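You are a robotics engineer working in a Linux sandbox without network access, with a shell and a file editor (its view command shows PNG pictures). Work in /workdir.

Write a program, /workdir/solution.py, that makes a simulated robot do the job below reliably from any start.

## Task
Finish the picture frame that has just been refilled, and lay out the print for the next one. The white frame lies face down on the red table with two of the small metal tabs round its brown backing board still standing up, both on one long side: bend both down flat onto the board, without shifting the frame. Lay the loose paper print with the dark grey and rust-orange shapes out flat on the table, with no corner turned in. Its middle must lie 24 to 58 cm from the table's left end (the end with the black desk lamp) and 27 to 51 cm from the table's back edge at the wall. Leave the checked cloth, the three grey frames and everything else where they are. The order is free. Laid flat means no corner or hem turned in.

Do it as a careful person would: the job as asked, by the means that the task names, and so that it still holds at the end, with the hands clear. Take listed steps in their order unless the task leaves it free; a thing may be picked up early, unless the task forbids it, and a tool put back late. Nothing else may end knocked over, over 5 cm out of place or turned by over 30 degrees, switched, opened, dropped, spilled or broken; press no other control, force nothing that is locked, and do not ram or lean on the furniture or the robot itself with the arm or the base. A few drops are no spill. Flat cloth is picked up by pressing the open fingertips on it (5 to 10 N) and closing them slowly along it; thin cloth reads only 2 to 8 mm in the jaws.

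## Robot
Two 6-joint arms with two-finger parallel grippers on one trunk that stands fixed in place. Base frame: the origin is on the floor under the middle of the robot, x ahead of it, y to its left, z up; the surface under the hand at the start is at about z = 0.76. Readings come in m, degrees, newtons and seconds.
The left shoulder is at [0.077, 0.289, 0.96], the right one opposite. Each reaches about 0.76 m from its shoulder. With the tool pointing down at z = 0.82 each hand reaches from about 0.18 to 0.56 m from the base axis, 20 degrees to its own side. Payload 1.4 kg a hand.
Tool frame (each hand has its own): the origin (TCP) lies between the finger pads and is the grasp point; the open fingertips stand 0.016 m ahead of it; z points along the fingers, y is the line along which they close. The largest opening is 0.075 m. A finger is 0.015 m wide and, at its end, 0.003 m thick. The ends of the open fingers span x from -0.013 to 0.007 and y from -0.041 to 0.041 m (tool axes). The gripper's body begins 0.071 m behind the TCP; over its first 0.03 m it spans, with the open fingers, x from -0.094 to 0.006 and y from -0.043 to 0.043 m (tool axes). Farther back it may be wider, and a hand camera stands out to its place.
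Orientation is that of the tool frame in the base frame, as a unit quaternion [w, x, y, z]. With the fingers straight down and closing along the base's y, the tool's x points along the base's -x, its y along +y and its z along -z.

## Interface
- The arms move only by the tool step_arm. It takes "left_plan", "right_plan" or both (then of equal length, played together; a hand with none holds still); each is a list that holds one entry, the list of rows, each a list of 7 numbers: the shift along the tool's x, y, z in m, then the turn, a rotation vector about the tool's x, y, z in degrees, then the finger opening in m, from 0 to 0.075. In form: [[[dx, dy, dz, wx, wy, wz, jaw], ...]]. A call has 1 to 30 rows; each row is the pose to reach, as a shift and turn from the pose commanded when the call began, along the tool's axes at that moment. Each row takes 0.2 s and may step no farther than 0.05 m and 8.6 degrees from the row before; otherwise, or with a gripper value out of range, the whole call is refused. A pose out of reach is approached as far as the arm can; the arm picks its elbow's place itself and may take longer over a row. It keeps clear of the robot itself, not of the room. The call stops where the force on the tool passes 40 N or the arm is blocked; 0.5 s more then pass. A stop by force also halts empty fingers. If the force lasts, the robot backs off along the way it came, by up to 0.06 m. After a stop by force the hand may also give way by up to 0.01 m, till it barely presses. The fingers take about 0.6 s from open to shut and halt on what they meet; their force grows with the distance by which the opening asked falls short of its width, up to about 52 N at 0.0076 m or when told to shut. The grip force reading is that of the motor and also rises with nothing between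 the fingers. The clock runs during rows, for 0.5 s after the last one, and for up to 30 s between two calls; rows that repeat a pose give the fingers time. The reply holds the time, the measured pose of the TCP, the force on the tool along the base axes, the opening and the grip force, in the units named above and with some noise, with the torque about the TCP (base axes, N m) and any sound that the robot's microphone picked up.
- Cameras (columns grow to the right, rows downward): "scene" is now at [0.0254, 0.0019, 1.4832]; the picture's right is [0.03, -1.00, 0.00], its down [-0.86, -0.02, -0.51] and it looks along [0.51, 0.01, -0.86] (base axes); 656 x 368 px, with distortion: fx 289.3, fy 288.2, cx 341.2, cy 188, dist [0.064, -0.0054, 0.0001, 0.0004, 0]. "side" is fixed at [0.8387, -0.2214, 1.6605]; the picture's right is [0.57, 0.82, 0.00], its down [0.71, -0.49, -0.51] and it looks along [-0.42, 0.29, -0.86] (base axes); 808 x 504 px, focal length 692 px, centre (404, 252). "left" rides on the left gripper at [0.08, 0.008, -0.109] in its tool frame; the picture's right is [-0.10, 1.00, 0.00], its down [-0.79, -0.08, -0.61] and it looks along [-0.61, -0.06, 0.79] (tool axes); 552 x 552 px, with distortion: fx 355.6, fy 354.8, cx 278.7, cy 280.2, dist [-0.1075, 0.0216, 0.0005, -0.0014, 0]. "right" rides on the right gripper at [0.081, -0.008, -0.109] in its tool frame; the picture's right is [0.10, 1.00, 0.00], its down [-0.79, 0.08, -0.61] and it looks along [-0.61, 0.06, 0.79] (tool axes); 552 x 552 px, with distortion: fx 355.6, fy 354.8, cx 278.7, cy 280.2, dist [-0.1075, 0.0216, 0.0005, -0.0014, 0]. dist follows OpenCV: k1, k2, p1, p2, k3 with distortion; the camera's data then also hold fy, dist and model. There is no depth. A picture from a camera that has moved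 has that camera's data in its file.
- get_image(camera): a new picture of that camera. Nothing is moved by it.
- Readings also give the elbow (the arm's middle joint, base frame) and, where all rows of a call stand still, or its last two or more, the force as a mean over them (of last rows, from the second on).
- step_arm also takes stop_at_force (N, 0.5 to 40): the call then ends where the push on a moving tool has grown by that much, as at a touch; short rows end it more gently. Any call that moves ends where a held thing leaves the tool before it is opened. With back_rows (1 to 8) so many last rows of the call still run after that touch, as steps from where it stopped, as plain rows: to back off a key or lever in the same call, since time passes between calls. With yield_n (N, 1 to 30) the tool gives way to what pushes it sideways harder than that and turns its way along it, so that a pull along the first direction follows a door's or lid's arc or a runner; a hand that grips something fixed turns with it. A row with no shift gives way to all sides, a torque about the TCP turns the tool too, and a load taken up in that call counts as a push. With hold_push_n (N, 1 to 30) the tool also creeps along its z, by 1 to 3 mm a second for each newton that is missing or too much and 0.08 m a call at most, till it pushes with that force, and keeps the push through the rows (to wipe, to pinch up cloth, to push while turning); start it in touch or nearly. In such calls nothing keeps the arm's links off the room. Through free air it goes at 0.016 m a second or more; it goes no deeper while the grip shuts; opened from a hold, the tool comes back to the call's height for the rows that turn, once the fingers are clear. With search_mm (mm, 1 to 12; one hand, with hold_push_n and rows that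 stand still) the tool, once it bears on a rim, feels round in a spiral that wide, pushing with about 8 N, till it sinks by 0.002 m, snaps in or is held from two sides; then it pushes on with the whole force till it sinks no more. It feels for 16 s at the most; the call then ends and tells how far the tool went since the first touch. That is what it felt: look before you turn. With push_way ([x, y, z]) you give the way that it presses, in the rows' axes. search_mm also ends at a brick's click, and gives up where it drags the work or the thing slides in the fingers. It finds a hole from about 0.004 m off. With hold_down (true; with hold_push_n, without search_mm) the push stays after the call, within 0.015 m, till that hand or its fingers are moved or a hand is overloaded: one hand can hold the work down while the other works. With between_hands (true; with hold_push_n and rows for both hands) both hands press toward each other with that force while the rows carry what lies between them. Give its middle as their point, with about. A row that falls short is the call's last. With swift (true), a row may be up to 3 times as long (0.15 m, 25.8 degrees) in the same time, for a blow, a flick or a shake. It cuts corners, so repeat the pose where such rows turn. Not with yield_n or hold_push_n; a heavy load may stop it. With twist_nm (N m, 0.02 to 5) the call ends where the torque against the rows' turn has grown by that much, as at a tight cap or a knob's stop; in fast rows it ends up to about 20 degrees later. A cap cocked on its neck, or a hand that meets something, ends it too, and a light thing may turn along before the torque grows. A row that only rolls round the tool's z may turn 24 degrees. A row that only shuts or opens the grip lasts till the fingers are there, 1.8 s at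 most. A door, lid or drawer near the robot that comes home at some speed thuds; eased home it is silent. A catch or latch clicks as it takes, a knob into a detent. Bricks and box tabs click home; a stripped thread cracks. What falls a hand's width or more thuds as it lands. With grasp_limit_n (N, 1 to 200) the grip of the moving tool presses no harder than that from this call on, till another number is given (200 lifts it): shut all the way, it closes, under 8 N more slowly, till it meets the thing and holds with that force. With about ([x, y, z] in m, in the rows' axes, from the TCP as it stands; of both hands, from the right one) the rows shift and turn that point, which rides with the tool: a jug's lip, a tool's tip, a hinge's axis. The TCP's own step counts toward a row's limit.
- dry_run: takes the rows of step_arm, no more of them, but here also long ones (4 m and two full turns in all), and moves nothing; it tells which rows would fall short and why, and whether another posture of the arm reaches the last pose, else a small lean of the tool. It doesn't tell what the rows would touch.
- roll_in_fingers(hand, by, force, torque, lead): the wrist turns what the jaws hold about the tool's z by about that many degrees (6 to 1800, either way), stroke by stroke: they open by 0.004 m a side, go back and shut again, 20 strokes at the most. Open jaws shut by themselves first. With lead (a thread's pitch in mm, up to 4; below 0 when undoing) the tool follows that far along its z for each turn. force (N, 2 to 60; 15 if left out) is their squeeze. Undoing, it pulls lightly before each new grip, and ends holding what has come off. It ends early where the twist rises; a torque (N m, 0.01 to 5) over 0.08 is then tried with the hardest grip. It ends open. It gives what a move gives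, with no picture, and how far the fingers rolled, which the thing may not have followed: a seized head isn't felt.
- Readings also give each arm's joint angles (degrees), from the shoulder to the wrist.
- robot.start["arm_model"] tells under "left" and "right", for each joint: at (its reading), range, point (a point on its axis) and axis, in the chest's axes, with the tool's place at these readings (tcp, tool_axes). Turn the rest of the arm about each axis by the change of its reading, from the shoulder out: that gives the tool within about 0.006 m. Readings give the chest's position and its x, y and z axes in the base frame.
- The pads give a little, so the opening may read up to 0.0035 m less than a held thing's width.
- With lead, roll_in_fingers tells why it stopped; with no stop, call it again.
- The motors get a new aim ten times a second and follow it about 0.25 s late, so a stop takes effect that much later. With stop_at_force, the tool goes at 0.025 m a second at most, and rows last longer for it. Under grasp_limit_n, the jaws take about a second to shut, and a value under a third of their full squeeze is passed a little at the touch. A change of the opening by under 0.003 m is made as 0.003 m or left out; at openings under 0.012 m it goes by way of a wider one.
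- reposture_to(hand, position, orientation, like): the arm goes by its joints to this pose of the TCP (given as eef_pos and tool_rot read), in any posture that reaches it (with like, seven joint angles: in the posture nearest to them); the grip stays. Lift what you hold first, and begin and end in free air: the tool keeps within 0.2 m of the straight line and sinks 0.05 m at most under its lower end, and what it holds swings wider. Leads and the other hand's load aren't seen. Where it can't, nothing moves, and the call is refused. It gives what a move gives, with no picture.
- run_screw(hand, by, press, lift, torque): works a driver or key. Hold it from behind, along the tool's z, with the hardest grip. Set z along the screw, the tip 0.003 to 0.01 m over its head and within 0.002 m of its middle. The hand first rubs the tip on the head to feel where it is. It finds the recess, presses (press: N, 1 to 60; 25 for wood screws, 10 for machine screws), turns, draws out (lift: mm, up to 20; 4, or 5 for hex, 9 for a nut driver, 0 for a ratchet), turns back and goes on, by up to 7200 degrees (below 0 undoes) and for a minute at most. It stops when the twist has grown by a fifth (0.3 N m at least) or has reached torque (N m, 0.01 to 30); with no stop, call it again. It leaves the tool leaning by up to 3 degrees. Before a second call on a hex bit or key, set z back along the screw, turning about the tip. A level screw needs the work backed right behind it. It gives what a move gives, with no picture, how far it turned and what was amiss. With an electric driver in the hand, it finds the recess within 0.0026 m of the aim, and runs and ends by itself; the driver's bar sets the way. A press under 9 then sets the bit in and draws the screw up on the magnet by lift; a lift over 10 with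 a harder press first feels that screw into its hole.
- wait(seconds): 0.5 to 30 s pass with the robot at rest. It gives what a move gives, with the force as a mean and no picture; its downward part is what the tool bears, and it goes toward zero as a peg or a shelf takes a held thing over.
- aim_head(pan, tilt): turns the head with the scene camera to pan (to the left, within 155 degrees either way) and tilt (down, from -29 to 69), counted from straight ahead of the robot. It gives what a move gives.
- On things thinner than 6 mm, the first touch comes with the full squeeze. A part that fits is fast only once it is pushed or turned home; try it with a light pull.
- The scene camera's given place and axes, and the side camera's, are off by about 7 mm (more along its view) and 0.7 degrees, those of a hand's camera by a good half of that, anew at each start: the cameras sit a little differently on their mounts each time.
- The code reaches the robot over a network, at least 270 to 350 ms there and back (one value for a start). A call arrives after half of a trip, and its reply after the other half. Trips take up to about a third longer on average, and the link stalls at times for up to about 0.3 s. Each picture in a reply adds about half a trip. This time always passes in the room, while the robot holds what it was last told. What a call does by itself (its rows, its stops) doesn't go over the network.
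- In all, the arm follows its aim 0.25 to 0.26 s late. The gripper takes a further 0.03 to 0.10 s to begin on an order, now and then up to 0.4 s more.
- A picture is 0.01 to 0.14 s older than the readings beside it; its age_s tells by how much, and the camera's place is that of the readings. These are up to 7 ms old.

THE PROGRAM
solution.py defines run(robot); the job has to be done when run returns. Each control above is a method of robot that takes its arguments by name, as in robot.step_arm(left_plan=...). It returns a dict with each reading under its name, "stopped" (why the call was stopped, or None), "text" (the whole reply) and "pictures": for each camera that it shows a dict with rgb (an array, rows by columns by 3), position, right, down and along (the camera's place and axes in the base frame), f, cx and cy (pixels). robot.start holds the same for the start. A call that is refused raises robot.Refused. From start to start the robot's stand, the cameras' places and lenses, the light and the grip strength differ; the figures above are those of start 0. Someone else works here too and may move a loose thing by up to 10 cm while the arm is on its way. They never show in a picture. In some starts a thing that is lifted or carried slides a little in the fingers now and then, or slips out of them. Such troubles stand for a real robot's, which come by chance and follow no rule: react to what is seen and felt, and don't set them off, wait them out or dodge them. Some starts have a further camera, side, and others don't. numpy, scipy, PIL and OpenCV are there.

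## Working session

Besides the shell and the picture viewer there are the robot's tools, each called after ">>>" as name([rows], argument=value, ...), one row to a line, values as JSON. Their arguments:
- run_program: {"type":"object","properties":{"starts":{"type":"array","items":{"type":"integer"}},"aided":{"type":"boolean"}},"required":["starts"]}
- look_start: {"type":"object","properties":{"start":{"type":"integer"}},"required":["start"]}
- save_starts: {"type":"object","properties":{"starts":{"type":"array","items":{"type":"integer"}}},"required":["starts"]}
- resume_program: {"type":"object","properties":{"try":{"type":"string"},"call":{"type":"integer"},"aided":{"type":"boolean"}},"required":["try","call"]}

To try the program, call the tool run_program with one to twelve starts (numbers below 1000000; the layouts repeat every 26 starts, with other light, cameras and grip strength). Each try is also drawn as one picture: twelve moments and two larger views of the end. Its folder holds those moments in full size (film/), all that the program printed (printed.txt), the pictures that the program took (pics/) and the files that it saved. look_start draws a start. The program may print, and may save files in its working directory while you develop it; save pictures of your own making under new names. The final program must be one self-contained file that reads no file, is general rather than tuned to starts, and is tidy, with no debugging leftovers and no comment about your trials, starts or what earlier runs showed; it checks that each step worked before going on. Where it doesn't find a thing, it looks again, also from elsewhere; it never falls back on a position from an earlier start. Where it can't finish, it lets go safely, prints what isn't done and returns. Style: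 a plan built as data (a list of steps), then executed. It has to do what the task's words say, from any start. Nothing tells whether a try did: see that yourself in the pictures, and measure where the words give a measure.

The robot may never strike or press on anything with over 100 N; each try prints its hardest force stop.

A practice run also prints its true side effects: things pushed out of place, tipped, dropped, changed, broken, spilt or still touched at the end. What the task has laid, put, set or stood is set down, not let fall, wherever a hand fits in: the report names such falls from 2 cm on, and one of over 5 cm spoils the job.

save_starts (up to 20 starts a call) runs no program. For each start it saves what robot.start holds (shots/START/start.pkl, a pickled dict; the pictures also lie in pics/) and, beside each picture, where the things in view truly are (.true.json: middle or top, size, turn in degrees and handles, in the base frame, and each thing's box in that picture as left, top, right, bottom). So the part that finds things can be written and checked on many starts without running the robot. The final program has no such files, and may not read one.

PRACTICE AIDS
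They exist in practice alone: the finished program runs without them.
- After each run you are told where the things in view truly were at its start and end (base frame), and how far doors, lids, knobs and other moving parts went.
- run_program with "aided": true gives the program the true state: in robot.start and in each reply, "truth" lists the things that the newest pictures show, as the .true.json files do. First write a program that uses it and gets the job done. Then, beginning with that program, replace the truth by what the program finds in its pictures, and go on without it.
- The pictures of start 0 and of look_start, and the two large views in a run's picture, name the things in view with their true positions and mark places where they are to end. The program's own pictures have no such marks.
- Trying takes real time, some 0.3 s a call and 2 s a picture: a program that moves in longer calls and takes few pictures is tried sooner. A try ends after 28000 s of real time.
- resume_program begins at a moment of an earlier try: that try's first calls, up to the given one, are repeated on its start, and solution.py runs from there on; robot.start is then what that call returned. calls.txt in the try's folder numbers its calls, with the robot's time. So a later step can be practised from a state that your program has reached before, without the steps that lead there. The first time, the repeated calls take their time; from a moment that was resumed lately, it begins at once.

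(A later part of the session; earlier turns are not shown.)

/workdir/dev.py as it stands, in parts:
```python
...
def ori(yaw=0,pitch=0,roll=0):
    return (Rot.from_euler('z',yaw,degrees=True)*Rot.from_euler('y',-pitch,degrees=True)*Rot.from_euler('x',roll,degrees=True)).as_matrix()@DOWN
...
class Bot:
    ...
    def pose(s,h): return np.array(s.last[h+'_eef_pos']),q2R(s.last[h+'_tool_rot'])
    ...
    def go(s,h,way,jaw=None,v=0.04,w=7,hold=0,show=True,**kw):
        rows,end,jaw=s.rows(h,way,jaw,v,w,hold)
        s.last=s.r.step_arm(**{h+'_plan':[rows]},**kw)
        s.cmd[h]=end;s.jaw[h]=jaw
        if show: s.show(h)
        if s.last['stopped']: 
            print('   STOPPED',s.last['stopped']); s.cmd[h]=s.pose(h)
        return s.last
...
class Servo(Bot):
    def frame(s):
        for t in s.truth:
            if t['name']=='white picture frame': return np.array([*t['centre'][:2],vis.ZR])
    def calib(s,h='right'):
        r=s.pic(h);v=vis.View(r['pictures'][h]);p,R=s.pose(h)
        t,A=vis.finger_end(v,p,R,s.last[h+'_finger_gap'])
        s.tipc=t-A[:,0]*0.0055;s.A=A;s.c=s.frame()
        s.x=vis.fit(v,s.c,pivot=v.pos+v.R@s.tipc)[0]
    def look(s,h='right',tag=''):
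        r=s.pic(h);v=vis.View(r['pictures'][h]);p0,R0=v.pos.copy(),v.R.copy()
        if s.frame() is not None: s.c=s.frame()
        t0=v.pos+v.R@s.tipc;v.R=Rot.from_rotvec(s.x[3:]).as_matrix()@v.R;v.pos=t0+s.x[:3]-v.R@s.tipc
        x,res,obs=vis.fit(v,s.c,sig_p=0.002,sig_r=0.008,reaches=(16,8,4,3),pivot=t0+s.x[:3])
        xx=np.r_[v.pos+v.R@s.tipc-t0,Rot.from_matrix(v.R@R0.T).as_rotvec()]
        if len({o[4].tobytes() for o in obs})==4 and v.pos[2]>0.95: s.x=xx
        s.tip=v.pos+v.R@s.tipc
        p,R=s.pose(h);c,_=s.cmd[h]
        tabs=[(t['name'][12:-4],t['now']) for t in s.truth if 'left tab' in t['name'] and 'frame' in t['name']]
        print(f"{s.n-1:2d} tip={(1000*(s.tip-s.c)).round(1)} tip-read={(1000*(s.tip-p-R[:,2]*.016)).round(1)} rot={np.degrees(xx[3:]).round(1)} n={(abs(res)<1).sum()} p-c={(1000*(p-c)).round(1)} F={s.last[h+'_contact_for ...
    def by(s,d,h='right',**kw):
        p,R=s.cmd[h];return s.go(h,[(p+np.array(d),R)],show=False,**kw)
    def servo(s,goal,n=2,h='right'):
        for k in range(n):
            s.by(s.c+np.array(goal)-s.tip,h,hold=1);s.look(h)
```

>>> run_program(starts=[0,1,2], aided=true)

```text
start 0: the program ran to its end; ended at 53 s after 46 calls; force stops 0; side effects: none; picture: runs/008_start0/film.png
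truly, at the start (base frame, m): rust abstract print middle [0.711, 0.019, 0.761], its own corners [[0.567, 0.131, 0.761], [0.557, -0.079, 0.761], [0.854, -0.092, 0.761], [0.864, 0.118, 0.761]], 100% lying open; near left table part top [0.615, 0.32, 0.76], turned -90.0 degrees; white frame bottom tab middle [0.306, -0.34, 0.772], turned to -0.0 degrees (shut 0.0, open 92.0); white frame backing board middle [0.45, -0.34, 0.77], turned -90.0 degrees; white frame pane middle [0.45, -0.34, 0.768], turned -90.0 degrees; white picture frame middle [0.45, -0.34, 0.768], turned -90.0 degrees; white frame lower right tab middle [0.375, -0.44, 0.772], turned to -0.0 degrees (shut 0.0, open 92.0); white frame hanger ring middle [0.567, -0.34, 0.773], turned to -0.0 degrees (shut 0.0, open 165.0); right table drawer middle [0.447, -0.183, 0.671], slid to 0.0 (shut 0.0, open 0.34); white frame upper right tab middle [0.525, -0.44, 0.772], turned to -0.0 degrees (shut 0.0, open 92.0); checked cloth middle [0.599, -0.132, 0.766], its own corners [[0.664, -0.178, 0.765], [0.681, -0.206, 0.763], [0.686, -0.2, 0.761], [0.602, -0.121, 0.77]], 26% lying open; left table drawer middle [0.447, 0.39, 0.671], slid to 0.0 (shut 0.0, open 0.34)
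truly, at the end (base frame, m): rust abstract print middle [0.711, 0.019, 0.761], its own corners [[0.567, 0.131, 0.761], [0.557, -0.079, 0.761], [0.854, -0.092, 0.761], [0.864, 0.118, 0.761]], 100% lying open; near left table part top [0.615, 0.32, 0.76], turned -90.0 degrees; white frame upper left tab middle [0.525, -0.24, 0.772], turned to -0.0 degrees (shut 0.0, open 92.0); white frame hanger ring middle [0.567, -0.341, 0.773], turned to -0.0 degrees (shut 0.0, open 165.0); white frame backing board middle [0.45, -0.341, 0.77], turned -90.0 degrees; white picture frame middle [0.45, -0.341, 0.768], turned -90.0 degrees; white frame top tab middle [0.594, -0.386, 0.772], turned to -0.0 degrees (shut 0.0, open 92.0); white frame upper right tab middle [0.525, -0.441, 0.772], turned to -0.0 degrees (shut 0.0, open 92.0); checked cloth middle [0.599, -0.132, 0.766], its own corners [[0.664, -0.178, 0.765], [0.681, -0.206, 0.763], [0.686, -0.2, 0.761], [0.602, -0.121, 0.77]], 26% lying open; right table drawer middle [0.447, -0.183, 0.671], slid to 0.0 (shut 0.0, open 0.34); white frame lower right tab middle [0.375, -0.441, 0.772], turned to -0.0 degrees (shut 0.0, open 92.0); left table drawer middle [0.447, 0.39, 0.671], slid to 0.0 (shut 0.0, open 0.34); spray bottle middle [0.53, 0.65, 0.895], turned -80.0 degrees; dry-wipe marker middle [0.576, 0.546, 0.769], turned -108.0 degrees
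truly, parts that move: white frame bottom tab turns from 0 (shut) to 92 (open) degrees: -0 at the start, -0 to -0 on the way, -0 at the end; white frame lower right tab turns from 0 (shut) to 92 (open) degrees: -0 at the start, -0 to -0 on the way, -0 at the end; white frame hanger ring turns from 0 (shut) to 165 (open) degrees: -0 at the start, -0 to -0 on the way, -0 at the end; right table drawer slides from 0 (shut) to 340 (open) mm: 0 at the start, 0 to 0 on the way, 0 at the end; white frame upper right tab turns from 0 (shut) to 92 (open) degrees: -0 at the start, -0 to -0 on the way, -0 at the end; left table drawer slides from 0 (shut) to 340 (open) mm: 0 at the start, 0 to 0 on the way, 0 at the end; spray bottle trigger turns from 0 (shut) to 20 (open) degrees: -0 at the start, -0 to -0 on the way, -0 at the end; white frame lower left tab turns from 0 (shut) to 92 (open) degrees: 90 at the start, -0 to 90 on the way, -0 at the end
-c=[ 3.1 16.1 35.5] rot=[ 3.2 -0.2 -0.1] F=[0.1, 2.9, 22.2] gap=0.0 pics=[]
t=24.0 right p=[ 0.3737 -0.2464  0.7862] p-c=[ 2.7  7.1 26.9] rot=[ 1.6 -0.1 -0.5] F=[-0.5, 1.0, 16.4] gap=0.0 pics=[]
 6 tip=[-76.1  93.5  -4.7] tip-read=[ 0.1 -0.5  1.1] rot=[-2.4 -1.1  0.8] n=123 p-c=[ 2.7  7.1 26.9] F=[-0.5, 1.0, 16.4] fr=[ 0.45 -0.34] [('lower left', -0.0)]
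 7 tip=[-84.7  55.   52.7] tip-read=[ 0.5 -0.7  0.4] rot=[-2.1 -0.9  0.8] n=349 p-c=[ 1.2  2.  -1.9] F=[3.2, 0.5, -1.3] fr=[ 0.45 -0.34] [('lower left', -0.0)]
 8 tip=[63.7 68.7 73.8] tip-read=[ 1.4 -0.1  0.3] rot=[-2.1 -0.9  0.6] n=242 p-c=[ 2.1 -1.3  5.5] F=[-9.0, -1.2, -1.8] fr=[ 0.45 -0.34] [('upper left', 90.0)]
 9 tip=[ 69.3 106.3  29.1] tip-read=[ 1.6  0.  -1. ] rot=[-2.3 -1.2  0.7] n=154 p-c=[-0.6 -1.2  5.9] F=[-7.5, -1.3, -0.4] fr=[ 0.45 -0.34] []
10 tip=[ 72.5 106.7  14.8] tip-read=[ 1.7 -0.2 -1.3] rot=[-2.3 -1.2  0.7] n=142 p-c=[-1.3  0.3  5. ] F=[-4.5, -0.7, 0.8] fr=[ 0.45 -0.34] []
11 tip=[ 74.5 107.   15.7] tip-read=[ 2.   1.  -1.2] rot=[-2.3 -1.2  0.8] n=141 p-c=[-0.2  0.6  4.6] F=[-7.9, -1.2, -0.2] fr=[ 0.45 -0.34] []
12 tip=[ 78.4 107.6   7.5] tip-read=[ 1.7  0.7 -1.4] rot=[-2.2 -1.3  0.7] n=133 p-c=[ 3.8  1.4 14.6] F=[6.8, 0.5, 3.4] fr=[ 0.45 -0.34] []
t=39.5 right p=[ 0.5266 -0.2348  0.8006] p-c=[ 4.   2.9 18.3] rot=[ 0.6 -1.   0. ] F=[9.0, 1.8, 6.9] gap=0.0 pics=[]
t=40.8 right p=[ 0.5266 -0.2351  0.8003] p-c=[ 4.   5.6 22. ] rot=[ 0.6 -1.   0. ] F=[10.3, 1.5, 7.9] gap=0.0 pics=[]
t=42.1 right p=[ 0.5265 -0.2355  0.8001] p-c=[ 3.9  8.2 25.8] rot=[ 0.9 -1.5  0. ] F=[5.1, 2.7, 8.8] gap=0.0 pics=[]
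t=43.3 right p=[ 0.5266 -0.236   0.7999] p-c=[ 4.  10.7 29.6] rot=[ 1.4 -1.4  0. ] F=[8.0, 3.5, 10.2] gap=0.0 pics=[]
t=44.6 right p=[ 0.5267 -0.2363  0.7999] p-c=[ 4.1 13.4 33.6] rot=[ 1.8 -1.8  0. ] F=[8.1, 4.0, 11.2] gap=0.0 pics=[]
t=45.9 right p=[ 0.5267 -0.2367  0.7995] p-c=[ 4.1 16.  37.2] rot=[ 2.3 -1.7  0. ] F=[-0.4, 3.2, 11.5] gap=0.0 pics=[]
t=47.1 right p=[ 0.5269 -0.237   0.7994] p-c=[ 4.3 18.7 41.1] rot=[ 2.7 -1.6  0. ] F=[2.0, 3.1, 11.4] gap=0.0 pics=[]
t=48.4 right p=[ 0.5266 -0.2498  0.7869] p-c=[ 4.   8.9 32.6] rot=[ 1.9 -1.3 -0.2] F=[-1.5, 0.9, 10.4] gap=0.0 pics=[]
13 tip=[78.  94.3 -4.5] tip-read=[1.  2.5 0.6] rot=[-2.1 -1.1  0.8] n=135 p-c=[ 4.   8.9 32.6] F=[-1.5, 0.9, 10.4] fr=[ 0.45  -0.341] [('upper left', -0.0)]
14 tip=[64.3 53.7 46.8] tip-read=[ 0.5  1.  -0.5] rot=[-2.1 -0.7  0.8] n=221 p-c=[-2.5  1.3 -7.6] F=[7.4, -0.5, -0.5] fr=[ 0.45  -0.341] [('upper left', -0.0)]

start 1: the program ran to its end; ended at 54 s after 47 calls; force stops 0; side effects: none; picture: runs/008_start1/film.png
truly, at the start (base frame, m): rust abstract print middle [0.611, -0.031, 0.761], its own corners [[0.467, 0.081, 0.761], [0.457, -0.129, 0.761], [0.754, -0.142, 0.761], [0.764, 0.068, 0.761]], 100% lying open; near left table part top [0.515, 0.27, 0.76], turned -90.0 degrees; white frame upper left tab middle [0.425, -0.284, 0.779], turned to 90.0 degrees (shut 0.0, open 92.0); white frame backing board middle [0.35, -0.39, 0.77], turned -90.0 degrees; white frame bottom tab middle [0.206, -0.39, 0.772], turned to -0.0 degrees (shut 0.0, open 92.0); white frame pane middle [0.35, -0.39, 0.768], turned -90.0 degrees; white picture frame middle [0.35, -0.39, 0.768], turned -90.0 degrees; white frame lower right tab middle [0.275, -0.49, 0.772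], turned to -0.0 degrees (shut 0.0, open 92.0); checked cloth middle [0.499, -0.182, 0.766], its own corners [[0.564, -0.228, 0.765], [0.581, -0.256, 0.763], [0.586, -0.25, 0.761], [0.502, -0.171, 0.77]], 26% lying open; white frame upper right tab middle [0.425, -0.49, 0.772], turned to -0.0 degrees (shut 0.0, open 92.0)
truly, at the end (base frame, m): rust abstract print middle [0.611, -0.031, 0.761], its own corners [[0.467, 0.081, 0.761], [0.457, -0.129, 0.761], [0.754, -0.142, 0.761], [0.764, 0.068, 0.761]], 100% lying open; near left table part top [0.515, 0.27, 0.76], turned -90.0 degrees; white frame upper left tab middle [0.425, -0.284, 0.779], turned to 89.8 degrees (shut 0.0, open 92.0); white frame hanger ring middle [0.467, -0.391, 0.773], turned to -0.0 degrees (shut 0.0, open 165.0); white frame backing board middle [0.35, -0.39, 0.77], turned -90.0 degrees; white picture frame middle [0.35, -0.39, 0.768], turned -90.0 degrees; white frame top tab middle [0.494, -0.436, 0.772], turned to -0.0 degrees (shut 0.0, open 92.0); white frame upper right tab middle [0.425, -0.491, 0.772], turned to -0.0 degrees (shut 0.0, open 92.0); checked cloth middle [0.499, -0.182, 0.766], its own corners [[0.564, -0.228, 0.765], [0.581, -0.256, 0.763], [0.586, -0.25, 0.761], [0.502, -0.171, 0.77]], 26% lying open; white frame bottom tab middle [0.206, -0.39, 0.772], turned to -0.0 degrees (shut 0.0, open 92.0); spray bottle trigger middle [0.424, 0.636, 0.985], turned to -0.0 degrees (shut 0.0, open 20.0); spray bottle middle [0.43, 0.6, 0.895], turned -80.0 degrees; dry-wipe marker middle [0.476, 0.496, 0.769], turned -108.0 degrees; marker cap middle [0.525, 0.48, 0.769], turned -108.0 degrees; tumbler middle [0.58, 0.51, 0.806], turned -90.0 degrees
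truly, parts that move: white frame upper left tab turns from 0 (shut) to 92 (open) degrees: 90 at the start, 89.8 to 90 on the way, 89.8 at the end; white frame bottom tab turns from 0 (shut) to 92 (open) degrees: -0 at the start, -0 to -0 on the way, -0 at the end; white frame lower right tab turns from 0 (shut) to 92 (open) degrees: -0 at the start, -0 to -0 on the way, -0 at the end; white frame upper right tab turns from 0 (shut) to 92 (open) degrees: -0 at the start, -0 to -0 on the way, -0 at the end; spray bottle trigger turns from 0 (shut) to 20 (open) degrees: -0 at the start, -0 to -0 on the way, -0 at the end; white frame lower left tab turns from 0 (shut) to 92 (open) degrees: 90 at the start, 89.9 to 90 on the way, 89.9 at the end; white frame hanger ring turns from 0 (shut) to 165 (open) degrees: -0 at the start, -0 to -0 on the way, -0 at the end; white frame top tab turns from 0 (shut) to 92 (open) degrees: -0 at the start, -0 to -0 on the way, -0 at the end
 7.5] tip-read=[3.8 4.3 4.8] rot=[ 1.5 -0.9  2.9] n=97 p-c=[-1.  17.7 33.1] F=[-2.2, 3.2, 36.8] fr=[ 0.35 -0.39] [('upper left', 90.0)]
 7 tip=[-89.9  68.1  61. ] tip-read=[ 1.2  3.4 -0.1] rot=[ 1.7 -0.2  2.9] n=295 p-c=[-1.8  3.6 -1.5] F=[2.0, 0.7, -2.1] fr=[ 0.35 -0.39] [('upper left', 90.0), ('lower left', 89.9)]
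 8 tip=[60.5 71.5 68.7] tip-read=[ 1.   0.6 -0.8] rot=[ 1.7 -0.2  2.7] n=219 p-c=[-0.6  0.8  1.5] F=[-5.7, -0.4, -0.4] fr=[ 0.35 -0.39] [('upper left', 90.0)]
 9 tip=[ 70.6 104.8  30.2] tip-read=[ 0.8 -0.4 -0.9] rot=[ 1.7 -0.2  2.7] n=152 p-c=[-1.7  0.5  1.8] F=[-3.8, -1.4, 0.8] fr=[ 0.35 -0.39] [('upper left', 90.0)]
10 tip=[ 76.  105.   17.8] tip-read=[ 0.7 -0.3 -0.9] rot=[ 1.6 -0.2  2.7] n=142 p-c=[ 1.3 -0.1  3.6] F=[-1.9, -0.5, 1.6] fr=[ 0.35 -0.39] [('upper left', 90.0)]
11 tip=[ 73.3 105.7  14.7] tip-read=[ 0.7 -0.3 -1.1] rot=[ 1.6 -0.2  2.7] n=140 p-c=[1.6 0.1 2.6] F=[1.4, -0.7, 0.8] fr=[ 0.35 -0.39] [('upper left', 90.0)]
12 tip=[ 74.5 106.2   7.4] tip-read=[ 0.7 -0.4 -0.3] rot=[ 1.7 -0.2  2.7] n=132 p-c=[ 2.7  0.8 12.5] F=[-1.5, -1.4, 6.6] fr=[ 0.35 -0.39] [('upper left', 90.0)]
t=39.7 right p=[ 0.4234 -0.2849  0.7995] p-c=[ 2.5  2.4 16.3] rot=[ 0.6 -0.6 -0.1] F=[-0.5, 0.4, 7.5] gap=0.0 pics=[]
t=40.9 right p=[ 0.4239 -0.2858  0.7992] p-c=[ 3.   4.5 20. ] rot=[ 0.6 -0.6 -0.2] F=[-1.5, 0.4, 9.8] gap=0.0 pics=[]
t=42.2 right p=[ 0.4235 -0.2865  0.799 ] p-c=[ 2.6  6.8 23.8] rot=[ 0.9 -0.6 -0.3] F=[-0.3, 1.4, 9.9] gap=0.0 pics=[]
t=43.5 right p=[ 0.4235 -0.2869  0.7987] p-c=[ 2.6  9.4 27.5] rot=[ 1.4 -0.6 -0.3] F=[-0.8, 1.5, 12.9] gap=0.0 pics=[]
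t=44.7 right p=[ 0.4238 -0.2874  0.7985] p-c=[ 2.9 11.9 31.3] rot=[ 2.2 -0.6 -0.3] F=[-2.7, 3.5, 15.1] gap=0.0 pics=[]
t=46.0 right p=[ 0.4238 -0.2878  0.7983] p-c=[ 2.9 14.5 35.1] rot=[ 2.9 -0.5 -0.3] F=[-2.0, 2.7, 16.3] gap=0.0 pics=[]
t=47.2 right p=[ 0.4237 -0.2881  0.798 ] p-c=[ 2.8 17.2 38.8] rot=[ 3.4 -0.5 -0.5] F=[-2.4, 4.1, 18.3] gap=0.0 pics=[]
t=48.6 right p=[ 0.4238 -0.2886  0.7976] p-c=[ 2.9 19.7 42.4] rot=[ 4.1 -0.5 -0.5] F=[-4.3, 3.6, 19.2] gap=0.0 pics=[]
t=49.8 right p=[ 0.4237 -0.2889  0.7972] p-c=[ 2.8 22.4 46. ] rot=[ 4.8 -0.5 -0.6] F=[-3.7, 3.6, 21.6] gap=0.0 pics=[]
13 tip=[ 74.9 106.3   7.2] tip-read=[1.1 3.8 2. ] rot=[ 1.9 -0.3  2.9] n=126 p-c=[ 2.8 22.4 46. ] F=[-3.7, 3.6, 21.6] fr=[ 0.35 -0.39] [('upper left', 89.8)]
14 tip=[66.1 66.6 61. ] tip-read=[ 0.8  2.5 -0.7] rot=[ 1.7 -0.2  2.9] n=213 p-c=[ 1.7  2.8 -3.5] F=[3.2, 0.0, -1.5] fr=[ 0.35 -0.39] [('upper left', 89.8)]

start 2: the program ran to its end; ended at 55 s after 48 calls; force stops 0; side effects: none; picture: runs/008_start2/film.png
truly, at the start (base frame, m): rust abstract print middle [0.661, -0.031, 0.761], its own corners [[0.517, 0.081, 0.761], [0.507, -0.129, 0.761], [0.804, -0.142, 0.761], [0.814, 0.068, 0.761]], 100% lying open; near left table part top [0.565, 0.27, 0.76], turned -90.0 degrees; white frame upper left tab middle [0.475, -0.284, 0.779], turned to 90.0 degrees (shut 0.0, open 92.0); white frame backing board middle [0.4, -0.39, 0.77], turned -90.0 degrees; white frame pane middle [0.4, -0.39, 0.768], turned -90.0 degrees; white picture frame middle [0.4, -0.39, 0.768], turned -90.0 degrees; white frame bottom tab middle [0.256, -0.39, 0.772], turned to -0.0 degrees (shut 0.0, open 92.0); white frame lower right tab middle [0.325, -0.49, 0.772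], turned to -0.0 degrees (shut 0.0, open 92.0); white frame upper right tab middle [0.475, -0.49, 0.772], turned to -0.0 degrees (shut 0.0, open 92.0); checked cloth middle [0.549, -0.182, 0.766], its own corners [[0.614, -0.228, 0.765], [0.631, -0.256, 0.763], [0.636, -0.25, 0.761], [0.552, -0.171, 0.77]], 26% lying open; right table drawer middle [0.397, -0.233, 0.671], slid to 0.0 (shut 0.0, open 0.34)
truly, at the end (base frame, m): rust abstract print middle [0.661, -0.031, 0.761], its own corners [[0.517, 0.081, 0.761], [0.507, -0.129, 0.761], [0.804, -0.142, 0.761], [0.814, 0.068, 0.761]], 100% lying open; near left table part top [0.565, 0.27, 0.76], turned -90.0 degrees; white frame upper left tab middle [0.475, -0.284, 0.779], turned to 89.8 degrees (shut 0.0, open 92.0); white frame hanger ring middle [0.517, -0.391, 0.773], turned to -0.0 degrees (shut 0.0, open 165.0); white frame backing board middle [0.4, -0.391, 0.77], turned -90.0 degrees; white frame pane middle [0.4, -0.391, 0.768], turned -90.0 degrees; white picture frame middle [0.4, -0.391, 0.768], turned -90.0 degrees; white frame top tab middle [0.544, -0.436, 0.772], turned to -0.0 degrees (shut 0.0, open 92.0); checked cloth middle [0.549, -0.182, 0.766], its own corners [[0.614, -0.228, 0.765], [0.631, -0.256, 0.763], [0.636, -0.25, 0.761], [0.552, -0.171, 0.77]], 26% lying open; white frame upper right tab middle [0.475, -0.491, 0.772], turned to -0.0 degrees (shut 0.0, open 92.0); right table drawer middle [0.397, -0.233, 0.671], slid to 0.0 (shut 0.0, open 0.34); spray bottle middle [0.48, 0.6, 0.895], turned -80.0 degrees; dry-wipe marker middle [0.526, 0.496, 0.769], turned -108.0 degrees; marker cap middle [0.575, 0.48, 0.769], turned -108.0 degrees
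truly, parts that move: white frame upper left tab turns from 0 (shut) to 92 (open) degrees: 90 at the start, 89.8 to 90 on the way, 89.8 at the end; white frame bottom tab turns from 0 (shut) to 92 (open) degrees: -0 at the start, -0 to -0 on the way, -0 at the end; white frame lower right tab turns from 0 (shut) to 92 (open) degrees: -0 at the start, -0 to -0 on the way, -0 at the end; white frame upper right tab turns from 0 (shut) to 92 (open) degrees: -0 at the start, -0 to -0 on the way, -0 at the end; right table drawer slides from 0 (shut) to 340 (open) mm: 0 at the start, 0 to 0 on the way, 0 at the end; spray bottle trigger turns from 0 (shut) to 20 (open) degrees: -0 at the start, -0 to -0 on the way, -0 at the end; white frame lower left tab turns from 0 (shut) to 92 (open) degrees: 90 at the start, 89.5 to 90 on the way, 89.5 at the end; white frame hanger ring turns from 0 (shut) to 165 (open) degrees: -0 at the start, -0 to -0 on the way, -0 at the end
6] tip-read=[0.1 3.6 4.7] rot=[-0.3  1.9 -0.7] n=111 p-c=[ 2.9 18.4 38.4] F=[-1.3, 3.0, 31.5] fr=[ 0.4  -0.39] [('upper left', 90.0)]
 7 tip=[-88.8  68.6  59.1] tip-read=[-0.1  3.4  0.3] rot=[ 0.1  2.3 -0.7] n=304 p-c=[-2.8  4.  -3. ] F=[1.5, 0.8, -1.7] fr=[ 0.4  -0.39] [('upper left', 90.0), ('lower left', 89.5)]
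 8 tip=[57.  71.1 72.7] tip-read=[-0.2  1.   0.4] rot=[-0.1  2.2 -1. ] n=229 p-c=[-3.   0.   4.3] F=[-10.6, 0.3, -1.2] fr=[ 0.4  -0.39] [('upper left', 90.0)]
 9 tip=[ 71.8 102.1  29.9] tip-read=[ 0.  -0.9 -0.2] rot=[-0.2  2.1 -0.9] n=154 p-c=[-3.3 -2.   4.8] F=[-5.4, -0.2, 1.2] fr=[ 0.4  -0.39] [('upper left', 90.0)]
10 tip=[ 75.5 105.8  16.5] tip-read=[-0.2 -1.2 -0.5] rot=[-0.2  2.  -0.9] n=138 p-c=[-0.7 -1.4  5.6] F=[-1.2, -0.4, 1.0] fr=[ 0.4  -0.39] [('upper left', 90.0)]
11 tip=[ 73.3 105.8  13.3] tip-read=[-0.2 -1.2 -0.7] rot=[-0.3  2.  -0.9] n=134 p-c=[-0.3 -1.1  3.1] F=[2.0, -1.2, 1.2] fr=[ 0.4  -0.39] [('upper left', 90.0)]
12 tip=[ 75.3 106.7   7.3] tip-read=[-0.1 -1.4 -0.1] rot=[-0.2  2.1 -0.9] n=129 p-c=[ 1.5  0.  14.5] F=[-1.7, -0.4, 6.1] fr=[ 0.4  -0.39] [('upper left', 90.0)]
t=41.0 right p=[ 0.4754 -0.2832  0.799 ] p-c=[ 1.6  1.8 18.1] rot=[ 0.5 -0.7  0. ] F=[0.1, -0.4, 7.9] gap=0.0 pics=[]
t=42.3 right p=[ 0.4755 -0.2846  0.7987] p-c=[ 1.7  3.4 21.8] rot=[ 0.3 -0.7 -0.1] F=[0.5, 1.1, 7.0] gap=0.0 pics=[]
t=43.5 right p=[ 0.4755 -0.2851  0.7983] p-c=[ 1.7  5.9 25.4] rot=[ 0.5 -0.7  0. ] F=[0.7, 1.1, 9.0] gap=0.0 pics=[]
t=44.8 right p=[ 0.4755 -0.2855  0.798 ] p-c=[ 1.7  8.5 29.1] rot=[ 0.8 -0.7  0. ] F=[3.1, 1.4, 10.7] gap=0.0 pics=[]
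t=46.0 right p=[ 0.4756 -0.2863  0.7975] p-c=[ 1.8 10.7 32.6] rot=[ 1.4 -0.7  0. ] F=[0.0, 2.3, 12.0] gap=0.0 pics=[]
t=47.3 right p=[ 0.4756 -0.2868  0.7973] p-c=[ 1.8 13.2 36.4] rot=[ 1.9 -0.7  0. ] F=[-0.4, 2.1, 14.0] gap=0.0 pics=[]
t=48.6 right p=[ 0.4755 -0.2872  0.7968] p-c=[ 1.7 15.8 39.9] rot=[ 2.6 -0.6  0. ] F=[-1.4, 3.5, 14.7] gap=0.0 pics=[]
t=49.8 right p=[ 0.4755 -0.2877  0.7964] p-c=[ 1.7 18.3 43.5] rot=[ 3.1 -0.6  0. ] F=[-2.1, 4.4, 16.2] gap=0.0 pics=[]
t=51.1 right p=[ 0.4758 -0.288   0.7962] p-c=[ 2.  21.  47.3] rot=[ 3.6 -0.7  0. ] F=[2.0, 3.7, 18.1] gap=0.0 pics=[]
13 tip=[ 75.7 106.8   6.8] tip-read=[-0.2  3.9  2.5] rot=[ 0.   2.1 -0.7] n=123 p-c=[ 2.  21.  47.3] F=[2.0, 3.7, 18.1] fr=[ 0.4  -0.39] [('upper left', 89.8)]
14 tip=[68.3 67.6 58.4] tip-read=[-0.4  1.9 -0.3] rot=[ 0.   2.3 -0.8] n=206 p-c=[ 3.   2.6 -5.5] F=[5.8, -0.1, 0.3] fr=[ 0.4   -0.391] [('upper left', 89.8)]
```

```bash
cd /workdir; python3 - <<'E'
s=open('dev.py').read()
a=s.index('        print(f"{s.n-1:2d} tip=')
b=s.index('    def by(')
s=s[:a]+'''        s.Rt=v.R@s.A;g=s.last[h+'_finger_gap']/2
        s.outer=s.tip+s.Rt[:,1]*g;s.inner=s.tip-s.Rt[:,1]*g
        f=lambda a:' '.join(f'{1000*x:.1f}' for x in a)
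        print(f"{s.n-1:2d} {tag} out={f(s.outer-s.c)} in={f(s.inner-s.c)} pc={f(p-c)} F={s.last[h+'_contact_force']} G={s.last[h+'_grasp_force']} fr={s.c[:2]} {tabs}")
'''+s[b:]
s=s.replace("s.by(s.c+np.array(goal)-s.tip,h,hold=1)","s.by(s.c+np.array(goal)-s.outer,h,hold=1)")
s=s.replace("tabs=[(t['name'][12:-4],t['now'])","tabs=[(t['name'][12],t['now'])")
open('dev.py','w').write(s)
E
cat > solution.py <<'E'
import sys,os
sys.path.insert(0,'/workdir')
def run(robot):
    from dev import Servo,ori,np,Rot
    b=Servo(robot)
    b.truth=robot.start['truth'];c=b.frame()
    b.go('right',[((c[0]-0.08,c[1]+0.02,0.97),ori(0,0,0))],hold=1,show=False);b.calib()
    E=Rot.from_rotvec(-b.x[3:]).as_matrix()
    for u in(-0.075,0.075):
        g=0.05
        b.go('right',[((c[0]+u-0.01,c[1]+0.085,0.85),E@ori(0,0,9.5))],jaw=g,hold=1,show=False);b.look()
        b.servo((u-0.002,0.113,0.025),1)
        b.servo((u-0.002,0.113,0.012),1)
        b.by((0,0,-0.026),hold=1);b.look()
        for k in range(5):
            g-=0.0036
            b.by((0,-0.0018,0),hold=1,jaw=g);b.look(tag='close')
        b.by((0,0,0.06),hold=1)
        b.by((-0.01,-0.02,0.02),hold=1);b.look()
E
```

```text
(no output)
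```

>>> run_program(starts=[1], aided=true)

```text
start 1: the program ran to its end; ended at 44 s after 44 calls; force stops 0; side effects: none; picture: runs/009_start1/film.png
truly, at the start (base frame, m): rust abstract print middle [0.611, -0.031, 0.761], its own corners [[0.467, 0.081, 0.761], [0.457, -0.129, 0.761], [0.754, -0.142, 0.761], [0.764, 0.068, 0.761]], 100% lying open; near left table part top [0.515, 0.27, 0.76], turned -90.0 degrees; white frame upper left tab middle [0.425, -0.284, 0.779], turned to 90.0 degrees (shut 0.0, open 92.0); white frame backing board middle [0.35, -0.39, 0.77], turned -90.0 degrees; white frame bottom tab middle [0.206, -0.39, 0.772], turned to -0.0 degrees (shut 0.0, open 92.0); white frame pane middle [0.35, -0.39, 0.768], turned -90.0 degrees; white picture frame middle [0.35, -0.39, 0.768], turned -90.0 degrees; white frame lower right tab middle [0.275, -0.49, 0.772], turned to -0.0 degrees (shut 0.0, open 92.0); checked cloth middle [0.499, -0.182, 0.766], its own corners [[0.564, -0.228, 0.765], [0.581, -0.256, 0.763], [0.586, -0.25, 0.761], [0.502, -0.171, 0.77]], 26% lying open; white frame upper right tab middle [0.425, -0.49, 0.772], turned to -0.0 degrees (shut 0.0, open 92.0)
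truly, at the end (base frame, m): rust abstract print middle [0.611, -0.031, 0.761], its own corners [[0.467, 0.081, 0.761], [0.457, -0.129, 0.761], [0.754, -0.142, 0.761], [0.764, 0.068, 0.761]], 100% lying open; near left table part top [0.515, 0.27, 0.76], turned -90.0 degrees; white frame upper left tab middle [0.425, -0.287, 0.778], turned to 80.3 degrees (shut 0.0, open 92.0); white frame hanger ring middle [0.467, -0.391, 0.773], turned to -0.0 degrees (shut 0.0, open 165.0); white frame backing board middle [0.35, -0.391, 0.77], turned -90.0 degrees; white picture frame middle [0.35, -0.392, 0.768], turned -90.0 degrees; white frame top tab middle [0.494, -0.438, 0.772], turned to -0.0 degrees (shut 0.0, open 92.0); checked cloth middle [0.499, -0.182, 0.766], its own corners [[0.564, -0.228, 0.765], [0.581, -0.256, 0.763], [0.586, -0.25, 0.761], [0.502, -0.171, 0.77]], 26% lying open; white frame bottom tab middle [0.205, -0.392, 0.772], turned to -0.0 degrees (shut 0.0, open 92.0)
truly, parts that move: white frame upper left tab turns from 0 (shut) to 92 (open) degrees: 90 at the start, 80.3 to 90 on the way, 80.3 at the end; white frame bottom tab turns from 0 (shut) to 92 (open) degrees: -0 at the start, -0 to -0 on the way, -0 at the end; white frame lower right tab turns from 0 (shut) to 92 (open) degrees: -0 at the start, -0 to -0 on the way, -0 at the end; white frame upper right tab turns from 0 (shut) to 92 (open) degrees: -0 at the start, -0 to -0 on the way, -0 at the end; white frame lower left tab turns from 0 (shut) to 92 (open) degrees: 90 at the start, 80 to 90 on the way, 80 at the end; white frame hanger ring turns from 0 (shut) to 165 (open) degrees: -0 at the start, -0 to -0 on the way, -0 at the end; white frame top tab turns from 0 (shut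) to 92 (open) degrees: -0 at the start, -0 to -0 on the way, -0 at the end
out=-80.6 111.1 63.9 in=-80.6 61.8 56.3 pc=3.5 -1.8 1.4 F=[0.1, -1.2, 1.8] G=0.1 fr=[ 0.35 -0.39] [('u', 90.0), ('l', 90.0)]
 2  out=-77.8 113.1 24.8 in=-77.9 63.8 17.2 pc=2.7 -1.6 1.0 F=[0.5, -1.5, 1.8] G=0.0 fr=[ 0.35 -0.39] [('u', 90.0), ('l', 90.0)]
 3  out=-77.8 113.2 11.8 in=-77.9 63.9 4.2 pc=1.5 -1.4 1.1 F=[-0.4, -0.8, 1.1] G=0.0 fr=[ 0.35 -0.39] [('u', 90.0), ('l', 90.0)]
 4  out=-75.7 112.7 2.5 in=-76.0 63.8 -5.0 pc=3.9 -2.1 16.4 F=[-3.2, -0.4, 20.7] G=0.1 fr=[ 0.35 -0.39] [('u', 90.0), ('l', 90.0)]
 5 close out=-75.6 110.3 1.8 in=-76.0 64.5 -5.0 pc=4.0 -1.5 16.2 F=[0.4, 0.1, 18.1] G=0.0 fr=[ 0.35 -0.39] [('u', 90.0), ('l', 90.0)]
 6 close out=-75.4 107.8 1.5 in=-75.8 65.4 -4.9 pc=4.1 -0.9 16.2 F=[-0.1, 0.8, 17.7] G=1.5 fr=[ 0.35 -0.39] [('u', 90.0), ('l', 90.0)]
 7 close out=-75.4 106.7 1.2 in=-75.9 67.4 -4.9 pc=4.2 1.0 15.9 F=[-2.0, 0.9, 19.5] G=4.5 fr=[ 0.35 -0.39] [('u', 90.0), ('l', 85.0)]
 8 close out=-75.4 106.2 1.3 in=-75.9 70.0 -4.8 pc=4.1 3.1 16.0 F=[-0.5, 1.3, 16.9] G=3.8 fr=[ 0.35 -0.39] [('u', 90.0), ('l', 81.3)]
 9 close out=-75.3 105.9 1.2 in=-75.9 73.4 -4.8 pc=4.0 5.5 15.7 F=[-0.2, 2.2, 16.3] G=3.5 fr=[ 0.35 -0.39] [('u', 90.0), ('l', 80.0)]
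10  out=-89.7 83.1 59.6 in=-90.1 51.2 54.1 pc=-1.4 3.2 -4.0 F=[0.8, 0.0, -2.1] G=0.1 fr=[ 0.35  -0.391] [('u', 90.0), ('l', 80.0)]
11  out=66.7 111.0 63.3 in=66.4 61.4 55.1 pc=-0.2 -0.9 0.5 F=[-4.9, 0.0, 0.3] G=0.0 fr=[ 0.35  -0.391] [('u', 90.0)]
12  out=74.7 112.1 26.9 in=74.4 62.5 18.7 pc=1.8 -1.6 2.9 F=[0.2, -1.1, 1.3] G=0.0 fr=[ 0.35  -0.391] [('u', 90.0)]
13  out=72.1 113.0 13.1 in=71.8 63.4 4.9 pc=0.9 -1.8 3.9 F=[-0.2, -0.3, 1.2] G=0.1 fr=[ 0.35  -0.391] [('u', 90.0)]
14  out=74.3 112.9 2.6 in=73.8 63.3 -5.6 pc=2.8 -2.0 18.8 F=[-0.8, -0.2, 9.4] G=0.1 fr=[ 0.35  -0.391] [('u', 90.0)]
15 close out=74.1 109.8 1.8 in=73.6 63.9 -5.4 pc=3.0 -1.6 18.3 F=[-4.0, 0.2, 7.8] G=0.1 fr=[ 0.35  -0.391] [('u', 90.0)]
16 close out=74.0 108.1 1.5 in=73.5 64.9 -5.2 pc=2.9 -0.5 18.1 F=[-3.9, 0.4, 8.7] G=1.8 fr=[ 0.35  -0.391] [('u', 89.9)]
17 close out=73.8 107.4 1.3 in=73.3 68.1 -5.0 pc=3.0 0.7 18.1 F=[-3.8, 0.4, 8.8] G=1.7 fr=[ 0.35  -0.391] [('u', 87.0)]
18 close out=73.8 106.8 0.8 in=73.5 71.0 -5.1 pc=3.2 2.7 17.9 F=[-0.2, 0.8, 7.1] G=1.7 fr=[ 0.35  -0.392] [('u', 83.2)]
19 close out=73.7 106.2 0.5 in=73.6 74.3 -5.0 pc=3.2 4.8 17.6 F=[-3.4, 1.8, 7.8] G=0.6 fr=[ 0.35  -0.392] [('u', 80.3)]
20  out=62.3 83.7 57.2 in=62.1 51.8 51.7 pc=1.4 2.8 -4.6 F=[3.7, -0.1, -0.9] G=0.0 fr=[ 0.35  -0.392] [('u', 80.3)]
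```

```bash
cd /workdir; cat runs/009*/printed.txt | head -6
```

```text
 1  out=-80.6 111.1 63.9 in=-80.6 61.8 56.3 pc=3.5 -1.8 1.4 F=[0.1, -1.2, 1.8] G=0.1 fr=[ 0.35 -0.39] [('u', 90.0), ('l', 90.0)]
 2  out=-77.8 113.1 24.8 in=-77.9 63.8 17.2 pc=2.7 -1.6 1.0 F=[0.5, -1.5, 1.8] G=0.0 fr=[ 0.35 -0.39] [('u', 90.0), ('l', 90.0)]
 3  out=-77.8 113.2 11.8 in=-77.9 63.9 4.2 pc=1.5 -1.4 1.1 F=[-0.4, -0.8, 1.1] G=0.0 fr=[ 0.35 -0.39] [('u', 90.0), ('l', 90.0)]
 4  out=-75.7 112.7 2.5 in=-76.0 63.8 -5.0 pc=3.9 -2.1 16.4 F=[-3.2, -0.4, 20.7] G=0.1 fr=[ 0.35 -0.39] [('u', 90.0), ('l', 90.0)]
 5 close out=-75.6 110.3 1.8 in=-76.0 64.5 -5.0 pc=4.0 -1.5 16.2 F=[0.4, 0.1, 18.1] G=0.0 fr=[ 0.35 -0.39] [('u', 90.0), ('l', 90.0)]
 6 close out=-75.4 107.8 1.5 in=-75.8 65.4 -4.9 pc=4.1 -0.9 16.2 F=[-0.1, 0.8, 17.7] G=1.5 fr=[ 0.35 -0.39] [('u', 90.0), ('l', 90.0)]
```

```bash
cd /workdir; cat >> dev.py <<'E'
    def press(s,F,h='right'):
        z0=None
        for k in range(6):
            f=s.last[h+'_contact_force'][2]
            if f>F-2: break
            pc=s.pose(h)[0][2]-s.cmd[h][0][2]
            kk=max(0.3,f/(pc*1000)) if f>4 else 1.2
            s.by((0,0,-min(0.02,(F-f)/kk/1000)),hold=2)
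E
cat > solution.py <<'E'
import sys,os
sys.path.insert(0,'/workdir')
def run(robot):
    from dev import Servo,ori,np,Rot
    b=Servo(robot)
    b.truth=robot.start['truth'];c=b.frame()
    b.go('right',[((c[0]-0.08,c[1]+0.02,0.97),ori(0,0,0))],hold=1,show=False);b.calib()
    E=Rot.from_rotvec(-b.x[3:]).as_matrix()
    for u in(-0.075,0.075):
        g=0.055
        b.go('right',[((c[0]+u-0.01,c[1]+0.085,0.85),E@ori(0,0,12.5))],jaw=g,hold=1,show=False);b.look()
        b.servo((u-0.002,0.113,0.025),1)
        b.servo((u-0.002,0.113,0.014),1)
        b.press(16);b.look()
        for k in range(5):
            g-=0.0036
            b.by((0,-0.0022,0),hold=1,jaw=g);b.look(tag='close')
        b.by((0,0,0.06),hold=1)
        b.go('right',[((c[0]+u-0.01,c[1]+0.095,0.83),E@ori(0,0,0))],jaw=0,hold=1,show=False);b.look()
        b.servo((u-0.002,0.098,0.015),1)
        b.press(16);b.look(tag='flat')
        b.by((0,0,0.06),hold=1)
E
```

```text
(no output)
```

>>> run_program(starts=[1], aided=true)

```text
start 1: the program ran to its end; ended at 70 s after 64 calls; force stops 0; side effects: none; picture: runs/010_start1/film.png
truly, at the start (base frame, m): rust abstract print middle [0.611, -0.031, 0.761], its own corners [[0.467, 0.081, 0.761], [0.457, -0.129, 0.761], [0.754, -0.142, 0.761], [0.764, 0.068, 0.761]], 100% lying open; near left table part top [0.515, 0.27, 0.76], turned -90.0 degrees; white frame upper left tab middle [0.425, -0.284, 0.779], turned to 90.0 degrees (shut 0.0, open 92.0); white frame backing board middle [0.35, -0.39, 0.77], turned -90.0 degrees; white frame bottom tab middle [0.206, -0.39, 0.772], turned to -0.0 degrees (shut 0.0, open 92.0); white frame pane middle [0.35, -0.39, 0.768], turned -90.0 degrees; white picture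 frame middle [0.35, -0.39, 0.768], turned -90.0 degrees; white frame lower right tab middle [0.275, -0.49, 0.772], turned to -0.0 degrees (shut 0.0, open 92.0); checked cloth middle [0.499, -0.182, 0.766], its own corners [[0.564, -0.228, 0.765], [0.581, -0.256, 0.763], [0.586, -0.25, 0.761], [0.502, -0.171, 0.77]], 26% lying open; white frame upper right tab middle [0.425, -0.49, 0.772], turned to -0.0 degrees (shut 0.0, open 92.0)
truly, at the end (base frame, m): rust abstract print middle [0.611, -0.031, 0.761], its own corners [[0.467, 0.081, 0.761], [0.457, -0.129, 0.761], [0.754, -0.142, 0.761], [0.764, 0.068, 0.761]], 100% lying open; near left table part top [0.515, 0.27, 0.76], turned -90.0 degrees; white frame upper left tab middle [0.424, -0.288, 0.778], turned to 72.6 degrees (shut 0.0, open 92.0); white frame hanger ring middle [0.466, -0.391, 0.773], turned to -0.0 degrees (shut 0.0, open 165.0); white frame backing board middle [0.35, -0.391, 0.77], turned -90.0 degrees; white picture frame middle [0.349, -0.393, 0.768], turned -90.0 degrees; checked cloth middle [0.499, -0.182, 0.766], its own corners [[0.564, -0.228, 0.765], [0.581, -0.256, 0.763], [0.586, -0.25, 0.761], [0.502, -0.171, 0.77]], 26% lying open; white frame top tab middle [0.494, -0.437, 0.772], turned to -0.0 degrees (shut 0.0, open 92.0); white frame bottom tab middle [0.205, -0.394, 0.772], turned to -0.0 degrees (shut 0.0, open 92.0)
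truly, parts that move: white frame upper left tab turns from 0 (shut) to 92 (open) degrees: 90 at the start, 72.6 to 90 on the way, 72.6 at the end; white frame bottom tab turns from 0 (shut) to 92 (open) degrees: -0 at the start, -0 to -0 on the way, -0 at the end; white frame lower right tab turns from 0 (shut) to 92 (open) degrees: -0 at the start, -0 to -0 on the way, -0 at the end; white frame upper right tab turns from 0 (shut) to 92 (open) degrees: -0 at the start, -0 to -0 on the way, -0 at the end; white frame lower left tab turns from 0 (shut) to 92 (open) degrees: 90 at the start, 83.1 to 90 on the way, 83.1 at the end; white frame hanger ring turns from 0 (shut) to 165 (open) degrees: -0 at the start, -0 to -0 on the way, -0 at the end; white frame top tab turns from 0 (shut) to 92 (open) degrees: -0 at the start, -0 to -0 on the way, -0 at the end
('l', 90.0)]
 5 close out=-75.5 111.3 6.2 in=-75.9 60.9 -4.4 pc=2.7 0.8 12.2 F=[-1.4, 1.1, 14.8] G=0.0 fr=[ 0.35 -0.39] [('u', 90.0), ('l', 90.0)]
 6 close out=-75.3 108.0 5.9 in=-75.8 61.9 -4.4 pc=2.9 1.4 12.2 F=[-1.9, 1.1, 12.8] G=0.1 fr=[ 0.35 -0.39] [('u', 90.0), ('l', 90.0)]
 7 close out=-75.3 107.1 5.6 in=-75.8 63.7 -4.3 pc=2.8 3.6 12.1 F=[-0.1, 1.7, 11.9] G=2.2 fr=[ 0.35 -0.39] [('u', 90.0), ('l', 88.8)]
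 8 close out=-75.1 106.6 5.4 in=-75.7 66.8 -4.3 pc=2.6 5.8 11.9 F=[-0.4, 3.4, 12.3] G=2.6 fr=[ 0.35 -0.39] [('u', 90.0), ('l', 85.9)]
 9 close out=-75.0 106.2 5.0 in=-75.6 69.9 -4.1 pc=2.6 8.1 11.5 F=[-1.7, 3.9, 11.4] G=1.9 fr=[ 0.35  -0.391] [('u', 90.0), ('l', 83.1)]
10  out=-83.6 98.2 37.8 in=-83.6 98.2 37.8 pc=0.7 -0.5 -0.3 F=[3.1, -0.7, 0.4] G=39.1 fr=[ 0.35  -0.392] [('u', 90.0)]
11  out=-76.5 98.6 17.7 in=-76.5 98.6 17.7 pc=0.8 0.0 3.6 F=[0.4, -0.1, 1.2] G=39.0 fr=[ 0.35  -0.392] [('u', 90.0), ('l', 83.1)]
12 flat out=-76.5 98.4 -6.0 in=-76.5 98.4 -6.0 pc=0.8 -0.2 12.6 F=[-3.3, -0.1, 14.7] G=38.9 fr=[ 0.35  -0.392] [('u', 90.0), ('l', 83.1)]
13  out=65.5 118.6 66.1 in=65.0 64.7 55.1 pc=-1.2 1.4 0.9 F=[-4.5, 1.1, 0.1] G=0.1 fr=[ 0.35  -0.392] [('u', 90.0)]
14  out=75.9 111.7 28.6 in=75.4 57.9 17.6 pc=2.1 0.1 4.5 F=[-0.4, 0.4, 1.6] G=0.0 fr=[ 0.35  -0.392] [('u', 90.0)]
15  out=73.5 111.9 13.5 in=72.9 58.1 2.4 pc=2.6 -0.7 3.9 F=[-1.1, 0.1, 1.9] G=0.1 fr=[ 0.35  -0.392] [('u', 90.0)]
16  out=74.2 111.9 6.6 in=73.7 58.1 -4.5 pc=3.0 -0.5 35.3 F=[-3.8, 0.1, 17.5] G=0.0 fr=[ 0.35  -0.392] [('u', 90.0)]
17 close out=74.4 109.0 5.9 in=73.7 58.6 -4.4 pc=3.2 -0.0 35.0 F=[-2.2, 0.6, 16.9] G=0.1 fr=[ 0.35  -0.392] [('u', 90.0)]
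18 close out=74.5 106.6 5.6 in=73.7 59.6 -4.3 pc=3.2 1.3 35.0 F=[-2.6, 0.6, 16.0] G=2.7 fr=[ 0.35  -0.392] [('u', 87.0)]
19 close out=74.5 105.6 5.3 in=73.7 61.7 -4.2 pc=3.2 3.6 34.7 F=[-2.9, 1.7, 16.2] G=3.1 fr=[ 0.35  -0.392] [('u', 81.6)]
20 close out=74.5 104.6 5.4 in=73.8 64.4 -4.1 pc=3.3 5.8 34.5 F=[-3.3, 1.6, 15.7] G=2.4 fr=[ 0.35  -0.392] [('u', 76.9)]
21 close out=74.5 103.9 5.0 in=73.9 67.2 -4.1 pc=3.5 8.1 34.2 F=[-4.1, 1.9, 14.7] G=2.6 fr=[ 0.35  -0.392] [('u', 72.6)]
22  out=64.3 96.9 32.9 in=64.3 96.9 32.9 pc=-0.4 0.0 -4.7 F=[7.5, -1.2, -1.8] G=37.1 fr=[ 0.349 -0.393] [('u', 72.6)]
23  out=72.0 97.1 23.5 in=72.0 97.1 23.5 pc=-1.9 -0.7 3.3 F=[-6.1, -0.8, 0.4] G=36.8 fr=[ 0.349 -0.393] [('u', 72.6)]
24 flat out=77.9 97.2 -5.6 in=77.9 97.2 -5.6 pc=3.5 -0.1 33.1 F=[-1.4, -0.2, 16.3] G=36.4 fr=[ 0.349 -0.393] [('u', 72.6)]
```

```bash
cd /workdir; cat runs/010*/printed.txt | head -8
```

```text
 1  out=-81.2 114.7 65.0 in=-81.1 60.8 53.9 pc=3.1 -1.6 0.9 F=[2.4, -2.1, 1.4] G=0.1 fr=[ 0.35 -0.39] [('u', 90.0), ('l', 90.0)]
 2  out=-78.4 114.1 25.2 in=-78.2 60.2 14.2 pc=1.7 -0.7 0.5 F=[0.0, -0.6, 1.4] G=0.0 fr=[ 0.35 -0.39] [('u', 90.0), ('l', 90.0)]
 3  out=-77.3 114.0 14.1 in=-77.2 60.1 3.0 pc=0.6 -0.1 0.5 F=[-0.9, 0.5, 1.4] G=0.1 fr=[ 0.35 -0.39] [('u', 90.0), ('l', 90.0)]
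 4  out=-75.9 113.5 6.3 in=-75.9 60.0 -4.7 pc=2.5 -0.5 12.6 F=[-2.8, 0.7, 15.3] G=0.1 fr=[ 0.35 -0.39] [('u', 90.0), ('l', 90.0)]
 5 close out=-75.5 111.3 6.2 in=-75.9 60.9 -4.4 pc=2.7 0.8 12.2 F=[-1.4, 1.1, 14.8] G=0.0 fr=[ 0.35 -0.39] [('u', 90.0), ('l', 90.0)]
 6 close out=-75.3 108.0 5.9 in=-75.8 61.9 -4.4 pc=2.9 1.4 12.2 F=[-1.9, 1.1, 12.8] G=0.1 fr=[ 0.35 -0.39] [('u', 90.0), ('l', 90.0)]
 7 close out=-75.3 107.1 5.6 in=-75.8 63.7 -4.3 pc=2.8 3.6 12.1 F=[-0.1, 1.7, 11.9] G=2.2 fr=[ 0.35 -0.39] [('u', 90.0), ('l', 88.8)]
 8 close out=-75.1 106.6 5.4 in=-75.7 66.8 -4.3 pc=2.6 5.8 11.9 F=[-0.4, 3.4, 12.3] G=2.6 fr=[ 0.35 -0.39] [('u', 90.0), ('l', 85.9)]
```

```bash
cd /workdir; cat > solution.py <<'E'
import sys,os
sys.path.insert(0,'/workdir')
def run(robot):
    from dev import Servo,ori,np,Rot
    b=Servo(robot)
    b.truth=robot.start['truth'];c=b.frame()
    def line(h):
        p=b.pose(h)[0];print((p*1000).round(1),((p-b.cmd[h][0])*1000).round(1),b.last[h+'_contact_force'])
    b.go('left',[((0.25,0.36,1.0),ori(0,0,0))],hold=1,show=False)
    for P in((0.28,-0.16,0.785),(0.35,-0.36,0.797)):
        b.go('right',[(np.array(P)+[0,0,0.05],ori()),(P,ori())],jaw=0,hold=1,show=False)
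        b.press(11);line('right')
        for k in range(5):
            b.by((0,-0.01,0),hold=2);line('right')
        b.by((0,0,0.07),hold=1)
        b.pic('scene');print(b.frame())
    b.go('right',[((0.3,-0.4,0.97),ori())],hold=1,show=False)
    R=ori(-20,25,0)
    b.go('left',[((0.48,0.05,0.9),R),((0.505,0.03,0.79),R)],jaw=0.06,hold=1,show=False);b.pic('left')
    b.press(7,'left');line('left');b.pic('left')
    for k in range(4):
        b.by((-0.01,0.03,0),'left',hold=1,v=0.01);line('left');b.pic('left');b.tr('print','cloth')
E
```

```text
(no output)
```

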